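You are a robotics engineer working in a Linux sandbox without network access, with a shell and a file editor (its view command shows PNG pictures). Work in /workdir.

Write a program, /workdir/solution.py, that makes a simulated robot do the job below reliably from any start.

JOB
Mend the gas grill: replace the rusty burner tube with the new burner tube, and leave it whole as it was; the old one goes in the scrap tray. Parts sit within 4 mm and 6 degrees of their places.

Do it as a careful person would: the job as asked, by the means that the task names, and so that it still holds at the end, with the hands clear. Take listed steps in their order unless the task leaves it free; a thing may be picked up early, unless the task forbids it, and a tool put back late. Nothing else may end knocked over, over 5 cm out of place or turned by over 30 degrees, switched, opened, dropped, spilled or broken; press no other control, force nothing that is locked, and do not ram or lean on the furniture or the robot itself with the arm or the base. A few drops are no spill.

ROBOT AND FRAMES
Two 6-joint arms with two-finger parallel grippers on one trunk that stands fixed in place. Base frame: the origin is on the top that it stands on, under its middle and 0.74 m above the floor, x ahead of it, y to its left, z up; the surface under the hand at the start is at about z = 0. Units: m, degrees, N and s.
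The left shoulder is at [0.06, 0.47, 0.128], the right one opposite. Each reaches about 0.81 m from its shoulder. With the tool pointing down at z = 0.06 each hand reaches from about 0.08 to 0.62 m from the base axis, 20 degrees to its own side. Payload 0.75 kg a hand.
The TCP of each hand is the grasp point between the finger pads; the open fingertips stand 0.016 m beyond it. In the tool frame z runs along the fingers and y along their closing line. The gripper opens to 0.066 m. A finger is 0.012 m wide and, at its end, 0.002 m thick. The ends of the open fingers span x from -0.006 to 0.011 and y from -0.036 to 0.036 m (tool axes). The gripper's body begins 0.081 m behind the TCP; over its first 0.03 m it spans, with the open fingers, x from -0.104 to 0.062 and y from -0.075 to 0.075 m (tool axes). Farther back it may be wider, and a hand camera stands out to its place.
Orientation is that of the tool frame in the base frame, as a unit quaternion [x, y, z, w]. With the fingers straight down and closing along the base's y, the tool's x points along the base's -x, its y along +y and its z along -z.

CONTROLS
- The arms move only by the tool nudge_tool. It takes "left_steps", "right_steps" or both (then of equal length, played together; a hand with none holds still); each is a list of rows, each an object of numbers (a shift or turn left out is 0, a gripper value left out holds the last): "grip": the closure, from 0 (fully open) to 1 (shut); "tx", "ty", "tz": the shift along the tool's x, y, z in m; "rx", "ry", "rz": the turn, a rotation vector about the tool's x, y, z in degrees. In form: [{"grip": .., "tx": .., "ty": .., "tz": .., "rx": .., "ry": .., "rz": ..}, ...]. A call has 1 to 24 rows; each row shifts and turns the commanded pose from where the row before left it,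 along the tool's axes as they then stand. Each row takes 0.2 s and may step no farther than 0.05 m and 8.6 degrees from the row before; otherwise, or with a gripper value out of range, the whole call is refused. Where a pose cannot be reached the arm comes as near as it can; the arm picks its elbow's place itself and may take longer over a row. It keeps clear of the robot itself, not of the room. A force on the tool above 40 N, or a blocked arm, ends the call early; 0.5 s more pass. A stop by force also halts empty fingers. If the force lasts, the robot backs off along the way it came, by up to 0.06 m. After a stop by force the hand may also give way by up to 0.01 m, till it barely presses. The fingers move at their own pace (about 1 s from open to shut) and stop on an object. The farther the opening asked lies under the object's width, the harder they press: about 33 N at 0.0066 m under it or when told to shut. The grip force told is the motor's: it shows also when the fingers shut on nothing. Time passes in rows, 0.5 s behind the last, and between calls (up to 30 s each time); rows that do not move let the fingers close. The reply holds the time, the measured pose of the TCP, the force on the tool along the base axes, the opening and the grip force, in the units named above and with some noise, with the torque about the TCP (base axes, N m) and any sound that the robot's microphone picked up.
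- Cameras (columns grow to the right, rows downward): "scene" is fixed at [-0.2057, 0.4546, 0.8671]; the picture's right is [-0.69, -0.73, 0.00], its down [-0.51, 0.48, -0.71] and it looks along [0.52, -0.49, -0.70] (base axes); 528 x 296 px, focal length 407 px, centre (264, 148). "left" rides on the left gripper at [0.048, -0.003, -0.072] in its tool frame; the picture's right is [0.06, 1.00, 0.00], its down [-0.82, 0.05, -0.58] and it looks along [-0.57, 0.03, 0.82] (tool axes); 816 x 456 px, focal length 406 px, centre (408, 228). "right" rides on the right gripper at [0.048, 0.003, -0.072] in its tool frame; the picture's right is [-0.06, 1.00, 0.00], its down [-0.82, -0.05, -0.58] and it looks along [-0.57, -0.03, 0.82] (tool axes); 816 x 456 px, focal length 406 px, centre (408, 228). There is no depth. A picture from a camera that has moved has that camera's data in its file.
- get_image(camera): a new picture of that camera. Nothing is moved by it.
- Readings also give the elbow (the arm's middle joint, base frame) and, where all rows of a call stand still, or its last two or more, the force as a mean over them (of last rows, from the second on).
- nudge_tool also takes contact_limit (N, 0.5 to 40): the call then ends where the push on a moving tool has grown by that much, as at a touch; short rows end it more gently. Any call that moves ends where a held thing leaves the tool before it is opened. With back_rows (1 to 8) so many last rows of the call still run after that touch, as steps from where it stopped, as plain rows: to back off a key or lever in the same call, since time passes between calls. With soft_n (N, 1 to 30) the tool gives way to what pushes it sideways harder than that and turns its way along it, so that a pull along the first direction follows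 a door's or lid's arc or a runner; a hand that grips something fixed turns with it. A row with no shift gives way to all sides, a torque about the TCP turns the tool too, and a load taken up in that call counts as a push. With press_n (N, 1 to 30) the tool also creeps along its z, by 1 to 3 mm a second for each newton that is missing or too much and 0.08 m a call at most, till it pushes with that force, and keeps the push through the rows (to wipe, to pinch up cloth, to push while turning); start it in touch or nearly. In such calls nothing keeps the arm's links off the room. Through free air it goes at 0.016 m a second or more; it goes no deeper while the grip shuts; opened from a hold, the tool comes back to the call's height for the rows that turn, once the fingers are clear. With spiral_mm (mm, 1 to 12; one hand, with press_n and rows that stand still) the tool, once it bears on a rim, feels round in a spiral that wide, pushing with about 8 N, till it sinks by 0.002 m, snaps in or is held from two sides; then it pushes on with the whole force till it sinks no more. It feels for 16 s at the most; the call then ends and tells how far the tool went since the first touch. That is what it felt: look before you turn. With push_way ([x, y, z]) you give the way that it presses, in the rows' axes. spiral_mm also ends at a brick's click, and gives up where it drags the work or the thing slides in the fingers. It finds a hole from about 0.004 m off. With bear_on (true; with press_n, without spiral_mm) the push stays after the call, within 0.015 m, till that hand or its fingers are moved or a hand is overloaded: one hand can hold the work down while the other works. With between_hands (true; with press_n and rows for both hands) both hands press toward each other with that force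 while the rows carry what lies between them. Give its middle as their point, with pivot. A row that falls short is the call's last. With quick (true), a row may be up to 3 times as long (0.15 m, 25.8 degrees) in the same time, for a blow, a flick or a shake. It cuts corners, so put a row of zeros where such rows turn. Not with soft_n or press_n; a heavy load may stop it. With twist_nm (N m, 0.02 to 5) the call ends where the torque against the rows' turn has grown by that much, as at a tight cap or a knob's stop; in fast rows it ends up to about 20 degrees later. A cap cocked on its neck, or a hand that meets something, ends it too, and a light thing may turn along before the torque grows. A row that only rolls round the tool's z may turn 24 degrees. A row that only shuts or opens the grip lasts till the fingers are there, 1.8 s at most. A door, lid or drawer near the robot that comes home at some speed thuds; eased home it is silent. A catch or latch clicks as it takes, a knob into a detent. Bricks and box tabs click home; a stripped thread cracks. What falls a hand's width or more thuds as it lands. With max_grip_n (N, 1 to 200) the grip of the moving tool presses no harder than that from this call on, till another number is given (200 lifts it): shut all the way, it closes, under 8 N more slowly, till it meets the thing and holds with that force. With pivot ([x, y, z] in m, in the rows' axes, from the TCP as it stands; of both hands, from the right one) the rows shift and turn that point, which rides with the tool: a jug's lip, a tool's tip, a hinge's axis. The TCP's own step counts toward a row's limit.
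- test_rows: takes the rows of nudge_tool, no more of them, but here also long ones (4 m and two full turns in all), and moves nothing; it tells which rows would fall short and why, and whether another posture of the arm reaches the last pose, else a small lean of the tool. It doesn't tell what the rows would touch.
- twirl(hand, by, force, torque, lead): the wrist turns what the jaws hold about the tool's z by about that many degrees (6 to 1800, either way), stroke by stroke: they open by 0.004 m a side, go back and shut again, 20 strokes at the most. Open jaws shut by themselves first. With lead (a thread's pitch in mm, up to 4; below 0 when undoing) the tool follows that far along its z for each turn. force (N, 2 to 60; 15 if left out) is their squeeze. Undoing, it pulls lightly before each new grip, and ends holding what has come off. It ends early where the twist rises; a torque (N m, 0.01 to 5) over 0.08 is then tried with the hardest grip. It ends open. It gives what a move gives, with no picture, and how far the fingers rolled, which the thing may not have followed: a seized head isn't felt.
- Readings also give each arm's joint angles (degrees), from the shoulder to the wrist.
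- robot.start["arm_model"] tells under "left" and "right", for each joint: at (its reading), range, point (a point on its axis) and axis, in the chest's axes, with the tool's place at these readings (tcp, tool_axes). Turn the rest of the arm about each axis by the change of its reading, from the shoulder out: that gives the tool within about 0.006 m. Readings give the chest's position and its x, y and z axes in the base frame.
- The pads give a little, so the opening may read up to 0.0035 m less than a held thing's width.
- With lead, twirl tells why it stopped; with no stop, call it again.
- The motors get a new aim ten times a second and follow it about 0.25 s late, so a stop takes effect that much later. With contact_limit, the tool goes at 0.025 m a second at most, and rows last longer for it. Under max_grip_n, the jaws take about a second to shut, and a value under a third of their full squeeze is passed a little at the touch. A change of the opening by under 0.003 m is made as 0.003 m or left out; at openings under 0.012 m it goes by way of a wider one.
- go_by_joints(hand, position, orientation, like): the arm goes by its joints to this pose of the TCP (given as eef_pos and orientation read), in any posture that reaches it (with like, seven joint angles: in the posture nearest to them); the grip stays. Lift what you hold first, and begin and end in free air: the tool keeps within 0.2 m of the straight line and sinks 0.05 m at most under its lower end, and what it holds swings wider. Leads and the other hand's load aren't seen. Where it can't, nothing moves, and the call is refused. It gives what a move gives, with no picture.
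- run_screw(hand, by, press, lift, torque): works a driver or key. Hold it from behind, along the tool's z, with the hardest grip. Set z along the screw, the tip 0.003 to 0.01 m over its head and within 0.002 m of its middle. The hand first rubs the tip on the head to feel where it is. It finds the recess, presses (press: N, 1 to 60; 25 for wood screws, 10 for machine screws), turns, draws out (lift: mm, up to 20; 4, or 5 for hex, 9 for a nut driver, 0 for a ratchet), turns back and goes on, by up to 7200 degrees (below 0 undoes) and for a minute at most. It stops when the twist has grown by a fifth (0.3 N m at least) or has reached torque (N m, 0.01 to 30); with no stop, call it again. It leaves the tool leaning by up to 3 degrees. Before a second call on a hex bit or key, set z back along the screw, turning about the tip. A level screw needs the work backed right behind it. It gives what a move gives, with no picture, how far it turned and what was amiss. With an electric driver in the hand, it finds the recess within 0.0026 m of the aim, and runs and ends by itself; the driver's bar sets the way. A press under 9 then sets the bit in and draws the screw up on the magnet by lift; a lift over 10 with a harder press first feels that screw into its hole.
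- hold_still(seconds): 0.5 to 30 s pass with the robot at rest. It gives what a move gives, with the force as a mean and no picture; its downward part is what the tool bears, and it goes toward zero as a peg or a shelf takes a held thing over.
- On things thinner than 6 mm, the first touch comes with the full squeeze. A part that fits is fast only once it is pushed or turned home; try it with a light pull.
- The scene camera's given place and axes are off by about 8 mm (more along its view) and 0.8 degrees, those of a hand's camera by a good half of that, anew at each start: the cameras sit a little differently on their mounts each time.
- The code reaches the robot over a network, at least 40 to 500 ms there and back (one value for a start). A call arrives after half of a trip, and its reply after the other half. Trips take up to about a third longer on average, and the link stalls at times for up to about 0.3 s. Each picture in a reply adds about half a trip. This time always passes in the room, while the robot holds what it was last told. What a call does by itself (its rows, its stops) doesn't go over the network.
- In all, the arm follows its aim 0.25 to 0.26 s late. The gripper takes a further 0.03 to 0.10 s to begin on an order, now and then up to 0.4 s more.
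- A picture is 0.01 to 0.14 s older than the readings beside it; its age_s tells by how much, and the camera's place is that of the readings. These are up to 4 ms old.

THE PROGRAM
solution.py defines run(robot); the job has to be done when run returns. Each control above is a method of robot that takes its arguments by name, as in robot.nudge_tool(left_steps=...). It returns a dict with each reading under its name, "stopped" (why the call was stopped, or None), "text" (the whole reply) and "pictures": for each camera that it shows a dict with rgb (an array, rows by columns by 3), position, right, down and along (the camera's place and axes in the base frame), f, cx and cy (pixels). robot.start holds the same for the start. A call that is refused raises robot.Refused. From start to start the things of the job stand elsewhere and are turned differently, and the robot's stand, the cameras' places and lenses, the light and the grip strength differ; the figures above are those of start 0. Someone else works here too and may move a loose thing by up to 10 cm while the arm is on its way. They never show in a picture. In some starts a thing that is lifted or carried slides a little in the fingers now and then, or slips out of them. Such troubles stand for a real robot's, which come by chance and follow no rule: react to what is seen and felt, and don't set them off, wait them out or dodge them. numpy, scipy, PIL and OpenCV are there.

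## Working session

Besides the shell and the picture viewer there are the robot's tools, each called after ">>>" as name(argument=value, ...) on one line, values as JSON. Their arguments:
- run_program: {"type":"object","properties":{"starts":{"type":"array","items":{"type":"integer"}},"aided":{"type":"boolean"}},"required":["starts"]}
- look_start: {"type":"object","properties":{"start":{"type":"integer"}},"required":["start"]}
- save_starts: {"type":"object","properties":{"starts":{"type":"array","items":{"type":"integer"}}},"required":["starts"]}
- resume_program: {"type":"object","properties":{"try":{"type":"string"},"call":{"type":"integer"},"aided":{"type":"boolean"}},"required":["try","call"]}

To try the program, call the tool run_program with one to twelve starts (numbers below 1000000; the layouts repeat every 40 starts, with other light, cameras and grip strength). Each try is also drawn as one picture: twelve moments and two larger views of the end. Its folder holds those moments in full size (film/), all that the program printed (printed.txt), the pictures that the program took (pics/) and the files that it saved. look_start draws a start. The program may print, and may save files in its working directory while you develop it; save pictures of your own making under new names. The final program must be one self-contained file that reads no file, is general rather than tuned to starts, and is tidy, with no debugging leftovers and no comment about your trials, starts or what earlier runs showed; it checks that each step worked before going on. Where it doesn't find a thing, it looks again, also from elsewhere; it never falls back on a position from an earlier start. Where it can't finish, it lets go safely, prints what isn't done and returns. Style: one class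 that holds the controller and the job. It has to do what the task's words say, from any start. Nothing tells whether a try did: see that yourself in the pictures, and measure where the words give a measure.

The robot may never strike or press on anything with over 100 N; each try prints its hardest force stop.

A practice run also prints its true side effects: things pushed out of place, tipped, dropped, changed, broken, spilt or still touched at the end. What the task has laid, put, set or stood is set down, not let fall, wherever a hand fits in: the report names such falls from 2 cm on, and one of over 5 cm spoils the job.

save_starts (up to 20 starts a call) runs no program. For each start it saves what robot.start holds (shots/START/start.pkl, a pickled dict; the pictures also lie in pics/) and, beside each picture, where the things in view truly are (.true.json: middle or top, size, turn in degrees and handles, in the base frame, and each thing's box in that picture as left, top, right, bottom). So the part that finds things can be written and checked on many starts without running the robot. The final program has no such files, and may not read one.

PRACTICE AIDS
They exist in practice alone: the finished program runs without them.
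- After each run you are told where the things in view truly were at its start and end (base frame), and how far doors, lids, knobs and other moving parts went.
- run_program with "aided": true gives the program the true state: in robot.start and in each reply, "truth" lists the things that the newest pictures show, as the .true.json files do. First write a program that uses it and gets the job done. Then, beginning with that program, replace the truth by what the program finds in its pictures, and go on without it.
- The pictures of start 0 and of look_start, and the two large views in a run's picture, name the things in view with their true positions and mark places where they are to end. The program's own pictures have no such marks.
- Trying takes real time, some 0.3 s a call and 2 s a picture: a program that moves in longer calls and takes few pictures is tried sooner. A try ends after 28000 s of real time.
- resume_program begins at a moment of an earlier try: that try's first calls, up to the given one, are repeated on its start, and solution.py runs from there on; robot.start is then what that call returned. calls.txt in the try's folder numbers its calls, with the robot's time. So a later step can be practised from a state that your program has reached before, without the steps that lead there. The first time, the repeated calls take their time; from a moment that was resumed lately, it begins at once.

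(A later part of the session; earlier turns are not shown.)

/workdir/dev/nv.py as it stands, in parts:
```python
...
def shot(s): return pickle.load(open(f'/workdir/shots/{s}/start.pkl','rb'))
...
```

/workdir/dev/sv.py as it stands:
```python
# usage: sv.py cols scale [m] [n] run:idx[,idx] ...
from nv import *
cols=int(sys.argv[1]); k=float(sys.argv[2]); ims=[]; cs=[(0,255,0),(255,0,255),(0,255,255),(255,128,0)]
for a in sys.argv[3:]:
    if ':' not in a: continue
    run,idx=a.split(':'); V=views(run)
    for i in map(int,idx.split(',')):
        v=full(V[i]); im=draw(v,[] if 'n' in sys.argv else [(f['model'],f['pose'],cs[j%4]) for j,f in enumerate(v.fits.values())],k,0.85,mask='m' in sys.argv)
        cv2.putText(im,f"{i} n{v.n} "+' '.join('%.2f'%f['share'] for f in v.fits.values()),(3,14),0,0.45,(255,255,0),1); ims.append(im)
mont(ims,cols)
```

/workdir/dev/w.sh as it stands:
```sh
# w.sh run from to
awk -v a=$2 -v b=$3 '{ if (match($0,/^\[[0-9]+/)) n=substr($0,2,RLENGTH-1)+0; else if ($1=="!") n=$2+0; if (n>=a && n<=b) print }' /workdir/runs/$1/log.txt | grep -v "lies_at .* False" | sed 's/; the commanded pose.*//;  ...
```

>>> run_program(starts=[124,127,129,132,133,134,135,136,137,138,139,140], aided=true)

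```text
start 124: the program ran to its end; ended at 746 s after 356 calls; force stops 0; side effects: none; picture: runs/030_start124/film.png
truly, at the start (base frame, m): gas grill middle [0.382, 0.055, 0.064], turned -67.0 degrees; burner tube middle [0.37, 0.141, 0.058], turned -67.0 degrees; heat shield middle [0.366, 0.139, 0.088], turned -67.0 degrees; grill grate middle [0.366, 0.139, 0.116], turned -67.0 degrees; burner tube middle [0.409, -0.239, 0.013], turned 80.0 degrees; heat shield middle [0.432, -0.015, 0.088], turned -67.0 degrees; grill grate middle [0.432, -0.015, 0.116], turned -67.0 degrees; rusty burner tube middle [0.436, -0.014, 0.058], turned -67.0 degrees; scrap tray top [0.35, -0.435, 0.004], turned -90.0 degrees; scrap tray middle [0.35, -0.435, 0.014], turned -90.0 degrees
truly, at the end (base frame, m): gas grill middle [0.382, 0.055, 0.064], turned -67.0 degrees; burner tube middle [0.37, 0.141, 0.058], turned -67.0 degrees; heat shield middle [0.366, 0.139, 0.088], turned -67.0 degrees; grill grate middle [0.366, 0.139, 0.116], turned -67.0 degrees; burner tube middle [0.436, -0.013, 0.058], turned -67.0 degrees; heat shield middle [0.433, -0.016, 0.088], turned -67.0 degrees; grill grate middle [0.431, -0.017, 0.116], turned -67.0 degrees; rusty burner tube middle [0.331, -0.45, 0.017], turned -90.0 degrees; scrap tray top [0.35, -0.435, 0.004], turned -90.0 degrees; scrap tray middle [0.35, -0.435, 0.014], turned -90.0 degrees; leaflet middle [0.638, -0.428, 0.133], turned -91.0 degrees
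DONE calls 356 views 79 t 745.4 real 723 cpu 89 | !140:stopped in row 16 (right, 149:unseen rus, 164:unseen rus, 209:unseen rus, 308:blind gra, 347:slide6

start 127: the program ran to its end; ended at 790 s after 377 calls; force stops 0; side effects: none; picture: runs/030_start127/film.png
truly, at the start (base frame, m): gas grill middle [0.388, 0.238, 0.064], turned -43.0 degrees; burner tube middle [0.341, 0.311, 0.058], turned -43.0 degrees; heat shield middle [0.338, 0.309, 0.088], turned -43.0 degrees; grill grate middle [0.338, 0.308, 0.116], turned -43.0 degrees; burner tube middle [0.302, -0.114, 0.013], turned 113.0 degrees; heat shield middle [0.462, 0.195, 0.088], turned -43.0 degrees; grill grate middle [0.462, 0.195, 0.116], turned -43.0 degrees; rusty burner tube middle [0.465, 0.198, 0.058], turned -43.0 degrees; scrap tray top [0.35, -0.285, 0.004], turned -90.0 degrees; scrap tray middle [0.35, -0.285, 0.014], turned -90.0 degrees
truly, at the end (base frame, m): gas grill middle [0.388, 0.238, 0.064], turned -43.0 degrees; burner tube middle [0.341, 0.311, 0.058], turned -43.0 degrees; heat shield middle [0.338, 0.309, 0.088], turned -43.0 degrees; grill grate middle [0.338, 0.308, 0.116], turned -43.0 degrees; burner tube middle [0.464, 0.198, 0.058], turned -43.0 degrees; heat shield middle [0.46, 0.195, 0.088], turned -43.0 degrees; grill grate middle [0.461, 0.194, 0.116], turned -43.0 degrees; rusty burner tube middle [0.351, -0.284, 0.017], turned -90.0 degrees; scrap tray top [0.35, -0.285, 0.004], turned -90.0 degrees; scrap tray middle [0.35, -0.285, 0.014], turned -90.0 degrees
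DONE calls 377 views 84 t 790.1 real 717 cpu 70 | 368:slide1

start 129: the program ran to its end; ended at 450 s after 199 calls; force stops 0; side effects: none; picture: runs/030_start129/film.png
truly, at the start (base frame, m): gas grill middle [0.262, 0.074, 0.064], turned -86.0 degrees; burner tube middle [0.278, 0.16, 0.058], turned -86.0 degrees; heat shield middle [0.274, 0.159, 0.088], turned -86.0 degrees; grill grate middle [0.274, 0.159, 0.116], turned -86.0 degrees; burner tube middle [0.298, -0.182, 0.013], turned -94.0 degrees; heat shield middle [0.286, -0.008, 0.088], turned -86.0 degrees; grill grate middle [0.286, -0.008, 0.116], turned -86.0 degrees; rusty burner tube middle [0.29, -0.008, 0.058], turned -86.0 degrees; scrap tray top [0.35, -0.285, 0.004], turned -90.0 degrees; scrap tray middle [0.35, -0.285, 0.014], turned -90.0 degrees; leaflet middle [0.618, -0.274, 0.133], turned -86.0 degrees
truly, at the end (base frame, m): gas grill middle [0.262, 0.074, 0.064], turned -86.0 degrees; burner tube middle [0.278, 0.16, 0.058], turned -86.0 degrees; heat shield middle [0.274, 0.159, 0.088], turned -86.0 degrees; grill grate middle [0.274, 0.159, 0.116], turned -86.0 degrees; burner tube middle [0.011, -0.227, 0.013], turned -2.0 degrees; heat shield middle [0.329, -0.431, 0.013], turned -90.0 degrees; grill grate middle [0.435, 0.516, 0.009], turned 0.0 degrees; rusty burner tube middle [0.351, -0.287, 0.017], turned -90.0 degrees; scrap tray top [0.35, -0.285, 0.004], turned -90.0 degrees; scrap tray middle [0.35, -0.285, 0.014], turned -90.0 degrees; leaflet middle [0.618, -0.274, 0.133], turned -86.0 degrees
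FAIL Stuck('no arm can bring the new tube to the seat') calls 199 views 48 t 450.1 real 420 cpu 39 | 194:moved new

start 132: the program ran to its end; ended at 640 s after 331 calls; force stops 0; side effects: none; picture: runs/030_start132/film.png
truly, at the start (base frame, m): gas grill middle [0.33, 0.162, 0.064], turned -119.0 degrees; burner tube middle [0.389, 0.225, 0.058], turned -119.0 degrees; heat shield middle [0.386, 0.227, 0.088], turned -119.0 degrees; grill grate middle [0.386, 0.227, 0.116], turned -119.0 degrees; burner tube middle [0.252, -0.147, 0.013], turned -89.0 degrees; heat shield middle [0.306, 0.08, 0.088], turned -119.0 degrees; grill grate middle [0.306, 0.08, 0.116], turned -119.0 degrees; rusty burner tube middle [0.309, 0.078, 0.058], turned -119.0 degrees; scrap tray top [0.35, -0.285, 0.004], turned -90.0 degrees; scrap tray middle [0.35, -0.285, 0.014], turned -90.0 degrees
truly, at the end (base frame, m): gas grill middle [0.33, 0.162, 0.064], turned -119.0 degrees; heat shield middle [0.386, 0.227, 0.088], turned -119.0 degrees; grill grate middle [0.386, 0.227, 0.116], turned -119.0 degrees; burner tube middle [0.309, 0.079, 0.058], turned -119.0 degrees; heat shield middle [0.305, 0.078, 0.088], turned -119.0 degrees; grill grate middle [0.306, 0.078, 0.116], turned -118.0 degrees; rusty burner tube middle [0.349, -0.283, 0.017], turned 90.0 degrees; scrap tray top [0.35, -0.285, 0.004], turned -90.0 degrees; scrap tray middle [0.35, -0.285, 0.014], turned -90.0 degrees; leaflet middle [0.604, -0.369, 0.133], turned -90.0 degrees
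DONE calls 331 views 76 t 640.0 real 635 cpu 42 | 146:tray?, 146:retreat rus, 322:slide5

start 133: the program ran to its end; ended at 750 s after 372 calls; force stops 0; side effects: none; picture: runs/030_start133/film.png
truly, at the start (base frame, m): gas grill middle [0.447, 0.142, 0.064], turned -126.0 degrees; burner tube middle [0.515, 0.196, 0.058], turned -126.0 degrees; heat shield middle [0.512, 0.199, 0.088], turned -126.0 degrees; grill grate middle [0.512, 0.199, 0.116], turned -126.0 degrees; burner tube middle [0.282, -0.214, 0.013], turned -64.0 degrees; heat shield middle [0.412, 0.063, 0.088], turned -126.0 degrees; grill grate middle [0.412, 0.063, 0.116], turned -126.0 degrees; rusty burner tube middle [0.415, 0.061, 0.058], turned -126.0 degrees; scrap tray top [0.35, -0.385, 0.004], turned -90.0 degrees; scrap tray middle [0.35, -0.385, 0.014], turned -90.0 degrees; leaflet middle [0.662, -0.362, 0.133], turned -80.0 degrees
truly, at the end (base frame, m): gas grill middle [0.447, 0.142, 0.064], turned -126.0 degrees; burner tube middle [0.515, 0.196, 0.058], turned -126.0 degrees; heat shield middle [0.512, 0.199, 0.088], turned -126.0 degrees; grill grate middle [0.512, 0.199, 0.116], turned -126.0 degrees; burner tube middle [0.414, 0.06, 0.058], turned -126.0 degrees; heat shield middle [0.412, 0.062, 0.088], turned -126.0 degrees; grill grate middle [0.412, 0.061, 0.116], turned -126.0 degrees; rusty burner tube middle [0.353, -0.381, 0.017], turned 90.0 degrees; scrap tray top [0.35, -0.385, 0.004], turned -90.0 degrees; scrap tray middle [0.35, -0.385, 0.014], turned -90.0 degrees; leaflet middle [0.662, -0.362, 0.133], turned -80.0 degrees
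DONE calls 372 views 84 t 749.5 real 713 cpu 74 | 190:moved new, !240:stopped in row 11 (left , 363:slide2

start 134: the program ran to its end; ended at 667 s after 331 calls; force stops 0; side effects: none; picture: runs/030_start134/film.png
truly, at the start (base frame, m): gas grill middle [0.376, 0.225, 0.064], turned -70.0 degrees; burner tube middle [0.368, 0.311, 0.058], turned -70.0 degrees; heat shield middle [0.364, 0.31, 0.088], turned -70.0 degrees; grill grate middle [0.364, 0.31, 0.116], turned -70.0 degrees; burner tube middle [0.172, -0.091, 0.013], turned 95.0 degrees; heat shield middle [0.421, 0.152, 0.088], turned -70.0 degrees; grill grate middle [0.421, 0.152, 0.116], turned -70.0 degrees; rusty burner tube middle [0.425, 0.154, 0.058], turned -70.0 degrees; scrap tray top [0.35, -0.285, 0.004], turned -90.0 degrees; scrap tray middle [0.35, -0.285, 0.014], turned -90.0 degrees; leaflet middle [0.661, -0.334, 0.133], turned -98.0 degrees
truly, at the end (base frame, m): gas grill middle [0.376, 0.225, 0.064], turned -70.0 degrees; heat shield middle [0.364, 0.31, 0.088], turned -70.0 degrees; grill grate middle [0.364, 0.31, 0.116], turned -70.0 degrees; burner tube middle [0.426, 0.153, 0.058], turned -70.0 degrees; heat shield middle [0.424, 0.152, 0.088], turned -70.0 degrees; grill grate middle [0.422, 0.151, 0.116], turned -70.0 degrees; rusty burner tube middle [0.35, -0.284, 0.017], turned -90.0 degrees; scrap tray top [0.35, -0.285, 0.004], turned -90.0 degrees; scrap tray middle [0.35, -0.285, 0.014], turned -90.0 degrees
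DONE calls 331 views 73 t 667.1 real 611 cpu 47 | 322:slide4

start 135: the program ran to its end; ended at 780 s after 367 calls; force stops 0; side effects: none; picture: runs/030_start135/film.png
truly, at the start (base frame, m): gas grill middle [0.388, 0.219, 0.064], turned -55.0 degrees; burner tube middle [0.358, 0.3, 0.058], turned -55.0 degrees; heat shield middle [0.355, 0.298, 0.088], turned -55.0 degrees; grill grate middle [0.355, 0.298, 0.116], turned -55.0 degrees; burner tube middle [0.437, -0.138, 0.013], turned -111.0 degrees; heat shield middle [0.451, 0.16, 0.088], turned -55.0 degrees; grill grate middle [0.451, 0.16, 0.116], turned -55.0 degrees; rusty burner tube middle [0.454, 0.163, 0.058], turned -55.0 degrees; scrap tray top [0.35, -0.285, 0.004], turned -90.0 degrees; scrap tray middle [0.35, -0.285, 0.014], turned -90.0 degrees
truly, at the end (base frame, m): gas grill middle [0.388, 0.219, 0.064], turned -55.0 degrees; burner tube middle [0.358, 0.3, 0.058], turned -55.0 degrees; heat shield middle [0.355, 0.298, 0.088], turned -55.0 degrees; grill grate middle [0.355, 0.298, 0.116], turned -55.0 degrees; burner tube middle [0.455, 0.163, 0.058], turned -55.0 degrees; heat shield middle [0.453, 0.16, 0.088], turned -55.0 degrees; grill grate middle [0.451, 0.158, 0.116], turned -55.0 degrees; rusty burner tube middle [0.346, -0.285, 0.017], turned 91.0 degrees; scrap tray top [0.35, -0.285, 0.004], turned -90.0 degrees; scrap tray middle [0.35, -0.285, 0.014], turned -90.0 degrees
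DONE calls 367 views 85 t 780.2 real 782 cpu 102 | 203:unseen new, 358:slide3

start 136: the program ran to its end; ended at 622 s after 303 calls; force stops 0; side effects: none; picture: runs/030_start136/film.png
truly, at the start (base frame, m): gas grill middle [0.33, 0.105, 0.064], turned -131.0 degrees; burner tube middle [0.402, 0.154, 0.058], turned -131.0 degrees; heat shield middle [0.399, 0.156, 0.088], turned -131.0 degrees; grill grate middle [0.399, 0.156, 0.116], turned -131.0 degrees; burner tube middle [0.369, -0.214, 0.013], turned 72.0 degrees; heat shield middle [0.289, 0.029, 0.088], turned -131.0 degrees; grill grate middle [0.289, 0.029, 0.116], turned -131.0 degrees; rusty burner tube middle [0.292, 0.027, 0.058], turned -131.0 degrees; scrap tray top [0.35, -0.385, 0.004], turned -90.0 degrees; scrap tray middle [0.35, -0.385, 0.014], turned -90.0 degrees
truly, at the end (base frame, m): gas grill middle [0.33, 0.105, 0.064], turned -131.0 degrees; burner tube middle [0.402, 0.154, 0.058], turned -131.0 degrees; heat shield middle [0.399, 0.156, 0.088], turned -131.0 degrees; grill grate middle [0.399, 0.156, 0.116], turned -131.0 degrees; burner tube middle [0.292, 0.028, 0.058], turned -131.0 degrees; heat shield middle [0.29, 0.03, 0.088], turned -131.0 degrees; grill grate middle [0.29, 0.029, 0.116], turned -131.0 degrees; rusty burner tube middle [0.347, -0.381, 0.017], turned 90.0 degrees; scrap tray top [0.35, -0.385, 0.004], turned -90.0 degrees; scrap tray middle [0.35, -0.385, 0.014], turned -90.0 degrees; leaflet middle [0.634, -0.436, 0.133], turned -96.0 degrees
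DONE calls 303 views 67 t 622.1 real 584 cpu 47 | !137:stopped in row 11 (right, 294:slide1

start 137: the program ran to its end; ended at 884 s after 391 calls; force stops 0; side effects: none; picture: runs/030_start137/film.png
truly, at the start (base frame, m): gas grill middle [0.356, 0.149, 0.064], turned -55.0 degrees; burner tube middle [0.326, 0.231, 0.058], turned -55.0 degrees; heat shield middle [0.322, 0.228, 0.088], turned -55.0 degrees; grill grate middle [0.322, 0.228, 0.116], turned -55.0 degrees; burner tube middle [0.248, -0.164, 0.013], turned 102.0 degrees; heat shield middle [0.419, 0.091, 0.088], turned -55.0 degrees; grill grate middle [0.419, 0.091, 0.116], turned -55.0 degrees; rusty burner tube middle [0.422, 0.093, 0.058], turned -55.0 degrees; scrap tray top [0.296, -0.325, 0.004], turned 80.0 degrees; scrap tray middle [0.296, -0.325, 0.014], turned 80.0 degrees
truly, at the end (base frame, m): gas grill middle [0.356, 0.149, 0.064], turned -55.0 degrees; heat shield middle [0.322, 0.228, 0.088], turned -55.0 degrees; grill grate middle [0.322, 0.228, 0.116], turned -55.0 degrees; burner tube middle [0.422, 0.094, 0.058], turned -55.0 degrees; heat shield middle [0.418, 0.092, 0.088], turned -55.0 degrees; grill grate middle [0.419, 0.09, 0.116], turned -55.0 degrees; rusty burner tube middle [0.293, -0.325, 0.017], turned 80.0 degrees; scrap tray top [0.296, -0.325, 0.004], turned 80.0 degrees; scrap tray middle [0.296, -0.325, 0.014], turned 80.0 degrees; leaflet middle [0.577, -0.411, 0.133], turned -91.0 degrees
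DONE calls 391 views 84 t 883.9 real 773 cpu 77 | 382:slide1

start 138: the program ran to its end; ended at 1422 s after 933 calls; force stops 0; side effects: none; picture: runs/030_start138/film.png
truly, at the start (base frame, m): gas grill middle [0.278, 0.173, 0.064], turned -72.0 degrees; burner tube middle [0.273, 0.26, 0.058], turned -72.0 degrees; heat shield middle [0.269, 0.259, 0.088], turned -72.0 degrees; grill grate middle [0.269, 0.259, 0.116], turned -72.0 degrees; burner tube middle [0.162, -0.194, 0.013], turned 171.0 degrees; heat shield middle [0.321, 0.099, 0.088], turned -72.0 degrees; grill grate middle [0.321, 0.099, 0.116], turned -72.0 degrees; rusty burner tube middle [0.325, 0.1, 0.058], turned -72.0 degrees; scrap tray top [0.35, -0.385, 0.004], turned -90.0 degrees; scrap tray middle [0.35, -0.385, 0.014], turned -90.0 degrees
truly, at the end (base frame, m): gas grill middle [0.278, 0.173, 0.064], turned -72.0 degrees; burner tube middle [0.273, 0.26, 0.058], turned -72.0 degrees; heat shield middle [0.269, 0.259, 0.088], turned -72.0 degrees; grill grate middle [0.269, 0.259, 0.116], turned -72.0 degrees; burner tube middle [0.324, 0.099, 0.058], turned -72.0 degrees; heat shield middle [0.319, 0.098, 0.088], turned -72.0 degrees; grill grate middle [0.323, 0.097, 0.116], turned -72.0 degrees; rusty burner tube middle [0.346, -0.384, 0.017], turned 90.0 degrees; scrap tray top [0.35, -0.385, 0.004], turned -90.0 degrees; scrap tray middle [0.35, -0.385, 0.014], turned -90.0 degrees; leaflet middle [0.649, -0.378, 0.133], turned -86.0 degrees
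FAIL Stuck('the grate does not get to the seat') calls 933 views 219 t 1422.4 real 1493 cpu 122 | 193:unseen new, 355:slide4, 401:slide4, 435:slide1, 475:slide2, 513:slide2, 554:slide3, 589:slide1, 657:slide9, 694:slide2, 733:slide2, 770:slide2, 822:slide6, 874:slide6, 924:slide5

start 139: the program ran to its end; ended at 799 s after 395 calls; force stops 3, the hardest at 40 N; side effects: none; picture: runs/030_start139/film.png
truly, at the start (base frame, m): gas grill middle [0.359, 0.088, 0.064], turned -52.0 degrees; burner tube middle [0.324, 0.167, 0.058], turned -52.0 degrees; heat shield middle [0.321, 0.165, 0.088], turned -52.0 degrees; grill grate middle [0.321, 0.165, 0.116], turned -52.0 degrees; burner tube middle [0.389, -0.273, 0.013], turned -85.0 degrees; heat shield middle [0.425, 0.033, 0.088], turned -52.0 degrees; grill grate middle [0.425, 0.033, 0.116], turned -52.0 degrees; rusty burner tube middle [0.428, 0.035, 0.058], turned -52.0 degrees; scrap tray top [0.35, -0.385, 0.004], turned -90.0 degrees; scrap tray middle [0.35, -0.385, 0.014], turned -90.0 degrees
truly, at the end (base frame, m): gas grill middle [0.323, 0.008, 0.064], turned -73.0 degrees; heat shield middle [0.317, 0.094, 0.088], turned -73.0 degrees; grill grate middle [0.318, 0.094, 0.116], turned -73.0 degrees; heat shield middle [0.366, -0.068, 0.088], turned -73.0 degrees; grill grate middle [0.366, -0.068, 0.116], turned -73.0 degrees; rusty burner tube middle [0.362, -0.384, 0.017], turned -90.0 degrees; scrap tray top [0.354, -0.384, 0.004], turned -90.0 degrees; scrap tray middle [0.354, -0.384, 0.014], turned -90.0 degrees; leaflet middle [0.679, -0.414, 0.133], turned -97.0 degrees
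DONE calls 395 views 91 t 798.9 real 746 cpu 67 | !139:stopped in row 12 (right, !143:stopped in row 3 (right , !144:stopped in row 13 (right, 210:grill?, 210:retreat new, 307:drag hea, 386:slide2

start 140: the program ran to its end; ended at 676 s after 298 calls; force stops 0; side effects: none; picture: runs/030_start140/film.png
truly, at the start (base frame, m): gas grill middle [0.272, 0.031, 0.064], turned -106.0 degrees; heat shield middle [0.312, 0.107, 0.088], turned -106.0 degrees; grill grate middle [0.312, 0.107, 0.116], turned -106.0 degrees; burner tube middle [0.398, -0.283, 0.013], turned 65.0 degrees; heat shield middle [0.267, -0.055, 0.088], turned -106.0 degrees; grill grate middle [0.267, -0.055, 0.116], turned -106.0 degrees; rusty burner tube middle [0.27, -0.056, 0.058], turned -106.0 degrees; scrap tray top [0.35, -0.485, 0.004], turned -90.0 degrees; scrap tray middle [0.35, -0.485, 0.014], turned -90.0 degrees
truly, at the end (base frame, m): gas grill middle [0.272, 0.031, 0.064], turned -106.0 degrees; heat shield middle [0.312, 0.107, 0.088], turned -106.0 degrees; grill grate middle [0.312, 0.107, 0.116], turned -106.0 degrees; burner tube middle [0.271, -0.055, 0.058], turned -106.0 degrees; heat shield middle [0.268, -0.055, 0.088], turned -106.0 degrees; grill grate middle [0.267, -0.056, 0.116], turned -106.0 degrees; rusty burner tube middle [0.349, -0.484, 0.017], turned -90.0 degrees; scrap tray top [0.35, -0.485, 0.004], turned -90.0 degrees; scrap tray middle [0.35, -0.485, 0.014], turned -90.0 degrees; leaflet middle [0.679, -0.48, 0.133], turned -83.0 degrees
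DONE calls 298 views 68 t 675.8 real 610 cpu 41 | !246:stopped in row 12 (left , 289:slide2
```

```bash
cd /workdir/dev; bash w.sh 030_start129 186 200 220; echo; bash w.sh 030_start139 128 216 220 | grep -v 'settle\|touch'; echo; bash w.sh 030_start138 330 445 200 | grep -v 'settle\|step miss'
```

```text
[188 v45] recognise new tube True 0.93/183 (0.090 -0.204 0.001 yaw 30 tilt 0.4) roll 0 [ 0.3 0.4 0.9 -0.3 -0.2 -0. ] TRUE err [0.7 0.1 1.4] yaw 0 tilt 0
[188 v45] PLAN new tube seat -> seat right 1.0 (+90 p18 r0 y0) (0.290 -0.009 0.046 yaw -86 tilt 0.3)
[191 v46] recognise new tube True 0.96/125 (0.090 -0.204 0.002 yaw 30 tilt 0.3) roll 0 [-0.4 -0. 0.4 0. 0.3 -0.2] TRUE err [ 0.5 -0.1 1.9] yaw -0 tilt 0
[194 v47] recognise new tube True 0.90/57 (0.011 -0.227 0.001 yaw -2 tilt 0.1) roll 0 [-79.6 19.9 -0.5 0.2 -0. -32. ] TRUE err [-0.4 0.4 1.4] yaw -0 tilt 0
[197 v47] PLAN new tube seat -> aside right 50.8 (+87 p6 r24 y-68) (0.111 -0.187 0.001 yaw -2 tilt 0.1)
Traceback (most recent call last):
 File "solution.py", line 1860, in run
 try: x.mend(); end='DONE'
 ~~~~~~^^
 File "solution.py", line 1736, in mend
 self.bring(part, place)
 ~~~~~~~~~~^^^^^^^^^^^^^
 File "solution.py", line 1722, in bring
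 raise Stuck(f"no arm can bring the {part.name} to the {place}")
<run_path>.Stuck: no arm can bring the new tube to the seat

FAIL Stuck('no arm can bring the new tube to the seat') calls 199 views 48 t 450.1 real 420 cpu 39 | 194:moved new

[129 v31] recognise rusty tube True 0.88/104 (0.430 0.035 0.047 yaw -51 tilt 0.6) roll 0 [-0. -1.4 0.9 -0.6 -0. 0.1] TRUE err [1.8 0.1 1.9] yaw 1 tilt 0
[132 v32] recognise rusty tube True 0.93/160 (0.430 0.036 0.046 yaw -52 tilt 0.2) roll 0 [-0.2 0.9 -0.9 0.4 -0.1 -0.1] TRUE err [2.3 0.8 1. ] yaw 0 tilt 0
[136 v32] grip True 0.93/160 op 0.0211
[137 v33] in hand 0.87/151 op 0.0211 slide [-0.1 0.8 0.6 -0.1 0.5 0.2] skew 0.0 at [ 0.2 -0. -0.2 -0.1 0.1 -0. ] F [0. 1.4 5.6] TRUE err [2.9 0.7 0.8] yaw 0 tilt 0
 ! 139 nudge_tool stopped in row 12 (right hand): the force on the tool passed its limit at 40 N (the readings are from after the stop)
[140 v34] in hand 0.83/141 op 0.0211 slide [-0.2 -0.4 -0.1 -4.7 0.6 2.2] skew 0.0 at [ 4. -1.1 12. -4.8 0.3 1.9] F [-1. -0.6 -1.9] TRUE err [2.4 0.5 0.8] yaw 0 tilt 5
 ! 143 nudge_tool stopped in row 3 (right hand): the force on the tool passed its limit at 40 N (the readings are from after the stop)
 ! 144 nudge_tool stopped in row 13 (right hand): the force on the tool passed its limit at 40 N (the readings are from after the stop)
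[147 v35] in hand 0.70/111 0.44/35 op 0.0207 slide [-2.8 9.5 -6.9 1.9 14.6 -1.4] skew 14.2 at (0.352 -0.378 0.133 yaw -91 tilt 15.4) F [ 2.1 1.2 -0.5] TRUE err [-37. 1.3 -1.3] yaw -0 tilt 16
[147 v35] tray_stays True 0.70/111 0.44/35 0.63/13 0.00
[150 v36] in hand 0.69/120 op 0.0207 slide [ 0.1 0.9 0.6 3.6 -1.1 0.7] skew 13.1 at (0.350 -0.381 0.022 yaw -89 tilt 13.4) F [-0.3 0.7 1.7] TRUE err [-36.7 0.5 -2. ] yaw -0 tilt 14
[157 v37] recognise rusty tube True 0.70/97 (0.367 -0.377 0.016 yaw 90 tilt 4.6) roll 0 [ -4.5 14.5 4.4 -1.3 -4.6 179.9] TRUE err [-22.6 0.9 0.4] yaw 0 tilt 7
[160 v38] recognise scrap tray True 0.94/68 (0.349 -0.383 0.004 yaw 90 tilt 0.4) roll 0 [ 1.4 -1.9 0.5 -0.7 0.4 -0.1] TRUE err [-4.8 1.1 4.2] yaw 0 tilt 0
[160 v38] PLAN rusty tube tray -> tray right 0.0 (-90 p0 r0 y0) (0.349 -0.383 0.004 yaw 90 tilt 0.0)
[163 v39] recognise rusty tube True 0.86/138 (0.377 -0.377 0.016 yaw 90 tilt 6.2) roll 0 [ 0.2 -9.3 -1.4 -1.6 -0.3 0.1] TRUE err [-13.5 1.2 -0.3] yaw 0 tilt 7
[166 v40] recognise rusty tube True 0.85/147 (0.378 -0.377 0.015 yaw 90 tilt 6.7) roll 0 [-0.1 -1.1 -1.1 -0.5 -0.2 0. ] TRUE err [-12.5 1. -1.3] yaw 0 tilt 7
[170 v40] grip True 0.85/147 op 0.0211
[171 v41] in hand 0.79/138 op 0.0211 slide [ 0.3 -0.4 1.2 0.6 0.4 -0.1] skew 0.0 at (0.378 -0.377 0.015 yaw 90 tilt 6.6) F [-0.3 0.3 8.9] TRUE err [-12.4 0.6 -1.6] yaw 0 tilt 7
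[174 v42] in hand 0.80/140 op 0.0211 slide [-0. 0. -0. 0.2 0.2 -0. ] skew 0.0 at (0.380 -0.377 0.147 yaw 90 tilt 7.1) F [ 0.9 -0.2 -4. ] TRUE err [-12.5 0.8 -1.5] yaw 0 tilt 7
[178 v43] in hand 0.81/141 op 0.0211 slide [ 0. 0. 0. 0.1 -0.1 0. ] skew 0.0 at (0.353 -0.383 0.146 yaw 90 tilt 0.2) F [-2.1 0. -1.4] TRUE err [-12.9 1.3 0.8] yaw 0 tilt 0
[178 v43] tray_stays True 0.81/141 0.69/14 0.00
[181 v44] in hand 0.77/136 op 0.0211 slide [ 0. 0.1 0.1 0. 0. -0. ] skew 0.0 at (0.349 -0.382 0.020 yaw 90 tilt 0.4) F [ 0.8 -0.2 0.3] TRUE err [-12.8 1.3 0.8] yaw 0 tilt 1
[188 v45] recognise rusty tube True 0.91/168 (0.365 -0.383 0.005 yaw -90 tilt 0.5) roll 0 [ -0. -14.9 0.4 -0.6 0.2 -179.8] TRUE err [2.7 1.3 1. ] yaw 0 tilt 0
[191 v46] recognise scrap tray True 0.98/71 (0.350 -0.383 0.004 yaw 90 tilt 0.2) roll 0 [ 0.1 -0.4 -0.3 -0. -0.3 0. ] TRUE err [-4.4 1. 3.9] yaw 0 tilt 0
[191 v46] lies_at rusty tube tray True 
[191 v46] PLAN new tube seat -> seat right 3.6 (+90 p18 r0 y0) (0.431 0.036 0.046 yaw -52 tilt 0.2)
[194 v47] recognise new tube True 0.95/114 (0.391 -0.272 0.002 yaw -85 tilt 0.5) roll 0 [-0.6 -1. 3.3 -0.7 0.1 -0.1] TRUE err [2.2 0.5 1.7] yaw 0 tilt 0
[197 v48] recognise new tube True 0.94/159 (0.392 -0.272 0.001 yaw -85 tilt 0.2) roll 0 [-0. 0.6 -1. 0.3 -0.1 -0. ] TRUE err [2.7 0.6 0.7] yaw 0 tilt 0
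[201 v48] grip True 0.94/159 op 0.0211
[202 v49] in hand 0.91/154 op 0.0211 slide [ 0.2 0.5 0.7 -0.2 -0.5 -0. ] skew 0.0 at (0.392 -0.273 0.001 yaw -85 tilt 0.6) F [ 0.3 -0.2 4.2] TRUE err [2.6 0.3 0.9] yaw 0 tilt 0
[205 v50] in hand 0.90/154 op 0.0211 slide [ 0. 0.3 -0.2 0.3 -0.1 0.1] skew 0.0 at (0.386 -0.274 0.144 yaw -85 tilt 0.5) F [ 0.8 -0.1 -3. ] TRUE err [3.1 0.6 1. ] yaw 0 tilt 0
[210 v51] in hand 0.88/150 op 0.0211 slide [-0.3 0.1 -0.4 0.2 1.1 -0. ] skew 0.0 at [ -1.5 -1.5 112.9 7.5 2.5 0.3] F [-3.3 -5. -2.5] TRUE err [3.2 0.3 0.6] yaw -0 tilt 8
[210 v51] grill_stays False 0.88/150 0.14/7 [ 0.6 -0.2 -0.5 0. 0. -0. ]
[210 v51] RETREAT new tube 1.0 (0.390 -0.235 0.000 yaw -75 tilt 0.0)
[213 v52] in hand 0.90/153 op 0.0211 slide [ 0.1 0.1 -0.2 -0. -0.4 0. ] skew 0.0 at (0.385 -0.236 0.146 yaw -75 tilt 0.5) F [-2.5 -2.4 -3.1] TRUE err [2.7 0.8 0.8] yaw -0 tilt 1
[216 v53] in hand 0.89/151 op 0.0211 slide [-0. -0.2 0. -0.1 -0. -0. ] skew 0.0 at (0.390 -0.235 0.015 yaw -75 tilt 0.1) F [-0.3 0.5 -0.6] TRUE err [2.8 1. 0.1] yaw -0 tilt 1

[332 v76] in hand 0.87/67 op 0.0462 slide [-0. -0. 0.2 -0.1 0. 0. ] skew 0.0 at [-1.4 1.9 30.9 0.8 1.7 -0.1] F [-2. 3.4 -4.4] TRUE err [-1.4 1.6 0.9] yaw -1 tilt 1
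[332 v76] grill_stays True 0.87/67 0.37/7 [-0.3 0. -0.4 -0. 0. 0. ]
[337 v77] in hand 0.88/67 op 0.0462 slide [ 0. 0. -0. -0. -0.1 -0.1] skew 0.0 at [ 2. 0.3 32.7 0.1 -0.6 -0.2] F [-0.4 -0.2 -1.7] TRUE err [-1.9 1.4 0.9] yaw -1 tilt 1
[337 v77] slide_in
[342 v77] touch miss(grill axes) [-0.1 1.3 6. ] [ 0.3 -0.3 0.3] F [-4.1 -0.8 9.8]
[343 v78] in hand 0.87/67 op 0.0459 slide [-0.2 0.7 0.9 2.2 1.1 0.3] skew 0.0 at [0.6 3.1 5.9 2.6 0.8 0.6] F [-2. 3.7 9.8] TRUE err [-1.9 1.4 -0. ] yaw -1 tilt 2
[346 v79] in hand 0.85/65 op 0.0459 slide [-0. -0. 0.2 0.1 0.1 0. ] skew 0.0 at [-0.7 1.6 33.1 2.3 1.3 0.4] F [ 1.2 -1.1 -4.9] TRUE err [-1.6 0.9 0.2] yaw -1 tilt 2
[351 v79] touch miss(grill axes) [0.8 0. 5.8] [ 0.1 -0.2 0.1] F [-3.7 -0.7 9.4]
[352 v80] in hand 0.68/51 op 0.0457 slide [-0. 0.1 0.5 0.2 0.1 -0.1] skew 0.0 at [ 1.9 -0.3 5.4 0.4 -0.2 0.1] F [-1.8 3.3 9.4] TRUE err [-1.6 1.4 -0.5] yaw -1 tilt 3
[354 v80] touch miss(grill axes) [-0.4 0.3 1.3] [-0. -0. 0.5] F [-4. -2.3 -3. ]
[355 v81] in hand 0.86/64 op 0.0455 slide [-0.2 0. 1.4 0. 1.3 0. ] skew 0.0 at [-0. -2.2 1.4 0.4 1.1 0.6] F [-3.4 3.1 -3. ] TRUE err [-1.9 0.5 0.5] yaw -0 tilt 0
[355 v81] seat True
[357 v81] touch miss(grill axes) [-0.2 0.4 0.3] [ 0.1 -0.1 -0. ] F [ 1.7 1. -5.4]
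[361 v82] recognise grate True 0.90/118 (0.319 0.098 0.108 yaw -73 tilt 0.3) roll 0 [0.6 1.1 0.2 0.1 0.1 0.1] TRUE err [-0.6 0.2 0.7] yaw -0 tilt 0
[361 v82] PLAN grate seat -> seat left 0.0 (-0 p0 r0 y0) (0.320 0.099 0.106 yaw -74 tilt 1.6)
[364 v83] recognise grate True 0.90/116 (0.319 0.098 0.108 yaw -73 tilt 0.2) roll 0 [ 0.4 -0.1 -0.1 -0. 0.1 -0. ] TRUE err [-0.6 -0.2 0.7] yaw -0 tilt 0
[367 v84] recognise grate True 0.90/104 (0.319 0.098 0.108 yaw -73 tilt 0.3) roll 0 [-0.5 0. 0.2 0.1 -0.1 -0.1] TRUE err [-0.8 0.3 0.9] yaw -0 tilt 0
[371 v84] grip True 0.90/104 op 0.0464
[372 v85] in hand 0.89/70 op 0.0464 slide [-0. -0.6 1.2 0. -0. -0.1] skew 0.0 at [ 0.4 -1.3 1.5 0.5 1.2 0.6] F [-1.1 2. 4.2] TRUE err [-0.8 0.3 0.6] yaw -0 tilt 0
[375 v86] in hand 0.90/70 op 0.0464 slide [-0. -0. 0. 0. 0. -0.] skew 0.0 at [ 0.1 -0.9 36.7 0.4 1.5 0.7] F [ 0.5 -0.6 -6.3] TRUE err [-0.5 0.6 0.8] yaw -1 tilt 0
[379 v87] in hand 0.90/70 op 0.0464 slide [-0. -0. 0. -0. 0. -0.] skew 0.0 at [ 1.4 0.6 37.8 0. 0.2 0.3] F [ 3.5 -3.8 -3.4] TRUE err [-0.7 -0. 0.9] yaw -1 tilt 1
[379 v87] grill_stays True 0.90/70 0.66/13 [ 1.2 -1.1 -1.5 0.1 0. -0.2]
[383 v88] in hand 0.90/70 op 0.0464 slide [-0. -0. -0.1 -0. -0.1 -0. ] skew 0.0 at [ 1.6 0.5 29.1 0.2 -0.1 -0.2] F [ 0.7 -0.3 -3.3] TRUE err [-0.8 -0.3 0.2] yaw -1 tilt 1
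[383 v88] slide_in
[388 v88] touch miss(grill axes) [ 0.6 -0.4 5.2] [ 0.1 -0.5 0. ] F [-3.4 0.1 9.7]
[389 v89] in hand 0.86/66 0.86/33 op 0.0460 slide [-0.6 0.5 1.9 1.5 3.6 0.1] skew 0.0 at [0.9 0.9 6. 1.6 3.1 0.1] F [-0.9 3.3 9.7] TRUE err [-1.6 -0.8 0.1] yaw -1 tilt 2
[392 v90] in hand 0.87/67 op 0.0459 slide [-0. -0. -0. -0. 0. -0.] skew 0.0 at [ 1.6 1.1 34.6 1.7 3.1 0.4] F [ 0.9 -1.1 -6.1] TRUE err [-0.4 -0.6 0.7] yaw -1 tilt 2
[397 v90] touch miss(grill axes) [ 1.3 -1.2 6.4] [-0.1 -0.4 -0.1] F [-3.6 -1.7 8.8]
[398 v91] in hand 0.88/68 op 0.0459 slide [ 0.2 0.2 0.3 0.5 -1.2 -0. ] skew 0.0 at [ 3.7 -0.5 5.8 0.5 -1.7 -0. ] F [-2.7 2.9 8.8] TRUE err [-1.3 -1.1 -0.1] yaw -1 tilt 3
[400 v91] touch miss(grill axes) [0.1 0.1 0.5] [-0.2 -0.1 0.6] F [-3. -2.6 -3.8]
[401 v92] in hand 0.63/46 op 0.0454 slide [-0. -0.1 0.3 0. 0.3 0.2] skew 0.0 at [ 1. -1.8 -0.6 0.4 -1.6 0.7] F [-3.4 2.1 -3.8] TRUE err [-1.3 -2. -1.5] yaw -1 tilt 0
[401 v92] seat True
[403 v92] touch miss(grill axes) [0.9 1.3 0.9] [ 0.3 -0.2 -0.1] F [ 0.8 0.4 -2.8]
[407 v93] recognise grate True 0.92/114 (0.321 0.099 0.108 yaw -73 tilt 0.3) roll 0 [-1.2 2.3 2.3 0. 2.8 -0. ] TRUE err [-1.4 0.5 0.7] yaw -1 tilt 0
[407 v93] PLAN grate seat -> seat left 0.0 (-0 p0 r0 y0) (0.320 0.099 0.106 yaw -74 tilt 1.6)
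[410 v94] recognise grate True 0.92/119 (0.321 0.099 0.108 yaw -73 tilt 0.4) roll 0 [ 0.1 0.1 -0.1 0.1 -0.1 -0. ] TRUE err [-1.3 0.4 0.7] yaw -1 tilt 0
[413 v95] recognise grate True 0.90/102 (0.321 0.099 0.108 yaw -73 tilt 0.3) roll 0 [ 0. -0.2 0.2 -0.1 0.1 -0. ] TRUE err [-1.4 0.3 0.8] yaw -1 tilt 0
[417 v95] grip True 0.90/102 op 0.0465
[418 v96] in hand 0.90/69 op 0.0465 slide [-0. -1. 0.9 0. 0. 0.1] skew 0.0 at [0.1 0.2 1.5 0.4 1.3 0.7] F [-1.6 1.6 3.1] TRUE err [-1.5 0. 0.6] yaw -1 tilt 0
[421 v97] in hand 0.91/71 op 0.0465 slide [-0. 0. 0.1 0.1 0.1 -0.1] skew 0.0 at [ 0.6 0.8 37. 0.3 2.1 0.8] F [ 0.6 -0.8 -5.7] TRUE err [-0.7 0.5 0.1] yaw -1 tilt 1
[425 v98] in hand 0.89/69 op 0.0465 slide [ 0. -0. -0.1 -0. -0.1 0. ] skew 0.0 at [ 1.9 0.9 39. 0.1 -0. 0. ] F [ 3.4 -4.9 -2.1] TRUE err [-0.3 -0.3 0.1] yaw -1 tilt 1
[425 v98] grill_stays True 0.89/69 0.69/14 [ 0.9 -0.7 -1.5 -0. 0. -0.1]
[429 v99] in hand 0.91/70 op 0.0465 slide [-0. -0. 0.2 -0.1 0.1 -0. ] skew 0.0 at [ 1.6 0.7 30.1 -0. -0.1 -0.1] F [ 0.5 0. -1.8] TRUE err [-1.6 -0.3 1.2] yaw -1 tilt 2
[429 v99] slide_in
[434 v99] touch miss(grill axes) [1.4 0.2 4.4] [ 0.2 -0.5 0.2] F [-1.1 -0.2 10.6]
[435 v100] in hand 0.65/52 op 0.0459 slide [ 0.1 0.1 -1.7 0.2 -0.3 0.1] skew 0.0 at [ 2.1 1.1 1.7 0.4 -0.8 0.3] F [-0.5 1. 10.6] TRUE err [-1.1 -1.4 -4.2] yaw -1 tilt 3
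[435 v100] seat True
[437 v100] touch miss(grill axes) [0. 0.1 0.1] [-0.1 -0.1 0.1] F [-2.4 -0.7 -5.1]
[441 v101] recognise grate True 0.92/116 (0.323 0.099 0.112 yaw -74 tilt 2.3) roll 0 [-1.1 1.1 4.5 2.3 2. -0. ] TRUE err [-0.7 -0.2 0.3] yaw -1 tilt 2
[441 v101] PLAN grate seat -> seat left 0.0 (-0 p0 r0 y0) (0.320 0.099 0.106 yaw -74 tilt 1.6)
[444 v102] recognise grate True 0.90/117 (0.322 0.099 0.112 yaw -74 tilt 2.3) roll 0 [ 0.1 -0.3 0.1 0. 0.1 -0. ] TRUE err [-1. -0.3 0.4] yaw -1 tilt 2
```

```bash
cd /workdir/dev; python - <<'E'
from nv import *
s=shot(0); 
for k,v in s['arm_model'].items():
    print(k,[ (j['range']) for j in v['joints']] if 'joints' in v else v.keys())
E
grep -h "short\|out of reach" ../runs/0*/log.txt 2>/dev/null | sed 's/row [0-9]*//g; s/[0-9.]* m and [0-9.]* deg//g; s/^ *! [0-9]*//' | cut -c1-230 | sort | uniq -c | sort -rn | head -8
grep -h "PLAN grate seat" ../runs/0[23]*/log.txt | sed 's/.*tilt //; s/)//' | sort -n | awk '{a[NR]=$1} END{print NR; for(i=1;i<=10;i++) printf "%s ", a[int(NR*i/10)]; print ""}'
bash w.sh 030_start138 55 75 200| grep -v 'settle\|step miss'; bash w.sh 030_start139 120 128 200; python sv.py 2 0.85 030_start139:33,34,35,36
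```

```text
left dict_keys(['at', 'range', 'point', 'axis', 'slides', 'tcp', 'tool_axes'])
right dict_keys(['at', 'range', 'point', 'axis', 'slides', 'tcp', 'tool_axes'])
     18  nudge_tool None ["left hand out of reach, approached as far as the arm can:  (: the arm would meet the robot's body; short by rees)"]
      2  nudge_tool None ['right hand out of reach, approached as far as the arm can:  (: joint 5 at its end (1 is at the shoulder); short by rees)']
      1 FAIL Stuck('the new tube cannot be set down') calls 174 views 42 t 408.3 real 462 cpu 83 | 59:roll0, 64:moved new, 64:roll0, 92:unseen new, 95:roll98, 124:unseen new, 127:roll179, 127:roll179, !148:stopped in  (right, 149:retreat 
      1 DONE calls 552 views 125 t 1314.2 real 1153 cpu 99 | !111:left hand out of reach, , !114:left hand out of reach, , !117:left hand out of reach, , !118:left hand out of reach, , !121:left hand out of reach, , !124:left hand out of 
      1 DONE calls 289 views 64 t 574.1 real 464 cpu 32 | !90:right hand out of reach,, 159:moved new, 269:tip
      1  nudge_tool stopped in  (right hand): the force on the tool passed its limit at 44 N (the readings are from after the stop); the commanded pose is now the measured one ["right hand out of reach, approached as far as the arm can:  
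      1  nudge_tool None ["right hand out of reach, approached as far as the arm can:  (: the arm would meet the robot's body; short by rees)"]
94
0.0 0.1 0.2 0.3 0.6 0.7 1.0 1.3 1.6 1.6 
[57 v16] recognise scrap tray False 
[57 v16] recognise scrap tray True (0.347 -0.384 0.004 yaw 89 tilt 0.8) roll 0 TRUE err [-2.7 0.5 3.8] yaw -1 tilt 0
[57 v16] recognise new tube True (0.161 -0.192 0.001 yaw 170 tilt 1.2) roll 0 TRUE err [-0.8 1.6 0.8] yaw -1 tilt 0
[57 v16] PLAN grate table -> table left 2.4 (-0 p0 r0 y0) (0.450 0.530 0.000 yaw 90 tilt 0.0)
[61 v17] recognise grate True 0.88/108 (0.320 0.099 0.107 yaw -73 tilt 0.5) roll 0 [-0.1 -0.7 0.5 0.1 -0.5 -0.1] TRUE err [-0.9 0. 0.5] yaw -1 tilt 0
[64 v18] recognise grate True 0.92/99 (0.320 0.099 0.108 yaw -73 tilt 0.4) roll 0 [-0.2 -0.3 0.2 -0. 0.2 -0. ] TRUE err [-1.3 0.1 0.6] yaw -1 tilt 0
[70 v18] grip True 0.92/99 op 0.0464
[71 v19] in hand 0.65/52 op 0.0464 slide [ 0.3 -0.6 -0.4 -0.4 -1.2 -1.1] skew 0.0 at [-0.1 -0.5 -0.9 -0.4 -1.5 -1.1] F [ 1.5 -1.7 4.8] TRUE err [-0.7 0.2 -0.9] yaw -2 tilt 0
[74 v20] in hand 0.68/54 op 0.0464 slide [ 0. 0. -0.1 -0.1 -0.1 -0.1] skew 0.0 at [ 0.4 0.4 34.2 -0.2 0.3 -0.2] F [ 0.3 -1.4 -5. ] TRUE err [-0.2 0.8 -0.7] yaw -2 tilt 0
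[120 v29] touch miss(grill axes) [-0.7 0.4 1.6] [-0.1 -0.1 0. ] F [ 0.1 -1.3 3.8]
[121 v29] touch miss(grill axes) [-0.1 -0.2 0.3] [-0.1 -0.1 0.2] F [ 0. -0.6 -2.9]
[125 v30] recognise heat shield True 0.82/67 (0.163 -0.206 0.001 yaw -30 tilt 0.3) roll 0 [-0.8 -2.4 0.3 0.1 -0.2 0.4] TRUE err [ 2. -0.9 0.9] yaw 0 tilt 0
[125 v30] lies_at heat shield table True 
[125 v30] PLAN rusty tube tray -> tray right 2.7 (+90 p18 r0 y0) (0.347 -0.384 0.004 yaw -90 tilt 0.0)
[125 v30] PLAN rusty tube tray -> tray right 2.7 (+90 p18 r0 y0) (0.347 -0.384 0.004 yaw -90 tilt 0.0)
```

View /workdir/dev/a.png

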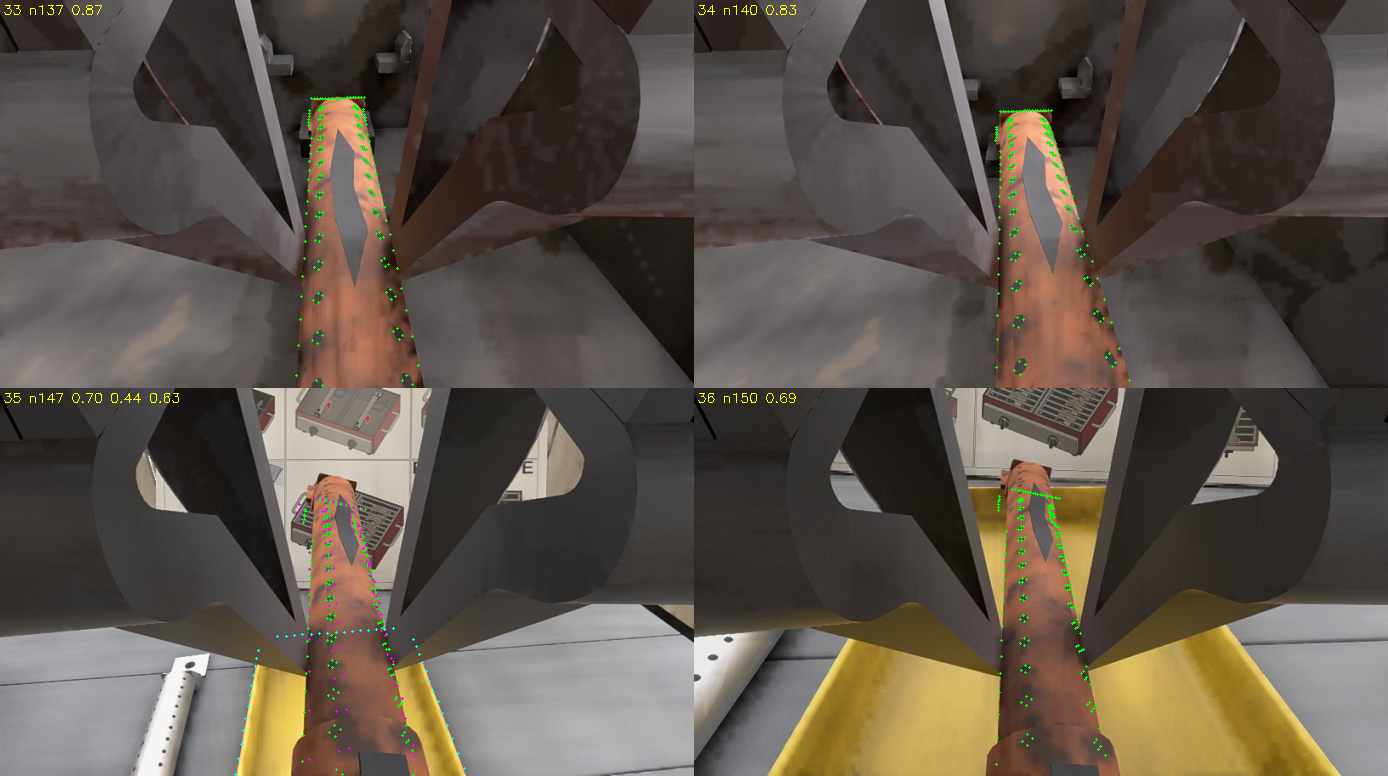

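```bash
cd /workdir/dev; python - <<'E'
from nv import *
s=shot(0); print(s['arm_model']['right']['range'])
E
sed -n '136,148p' ../runs/030_start139/calls.txt | cut -c1-250; bash w.sh 030_start139 136 147 220 | grep 'settle\|touch'; ls ../runs/030_start139 ../runs/030_start139/film
```

```text
[[-175.0, 175.0], [-104.0, 70.0], [0.0, 0.0], [2.0, 178.0], [-175.0, 175.0], [-105.0, 126.0], [-175.0, 175.0]]
136 277.4 s nudge_tool
137 277.6 s get_image
138 278.9 s hold_still
139 281.8 s nudge_tool
140 282.0 s get_image
141 283.5 s hold_still
142 287.0 s nudge_tool
143 288.2 s nudge_tool
144 291.5 s nudge_tool
145 294.8 s nudge_tool
146 298.1 s nudge_tool
147 298.2 s get_image
148 302.6 s hold_still
[143 v34] settle 3 [ 5.5 -0.1 -104.5] 10.40
../runs/030_start139:
calls.txt
film
film.png
log.pkl
log.txt
pics
printed.txt
solution.py
state.pkl

../runs/030_start139/film:
00_0s.png
01_34s.png
02_60s.png
03_102s.png
04_135s.png
05_194s.png
06_242s.png
07_339s.png
08_426s.png
09_588s.png
10_694s.png
11_799s.png
```

```bash
cd /workdir/dev; python sv.py 2 0.9 n 030_start139:30,31,32,51 030_start132:30,31; grep -n "search_grill" ../runs/030_start139/log.txt | cut -c1-200
```

```text
94:[228 v55] search_grill 0.98/87 0.80/256 [ 47.7 -77.3   0.    0.    0.  -21.7] [ 46.  -77.4  -0.7  -0.2   0.8 -21.7]
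```

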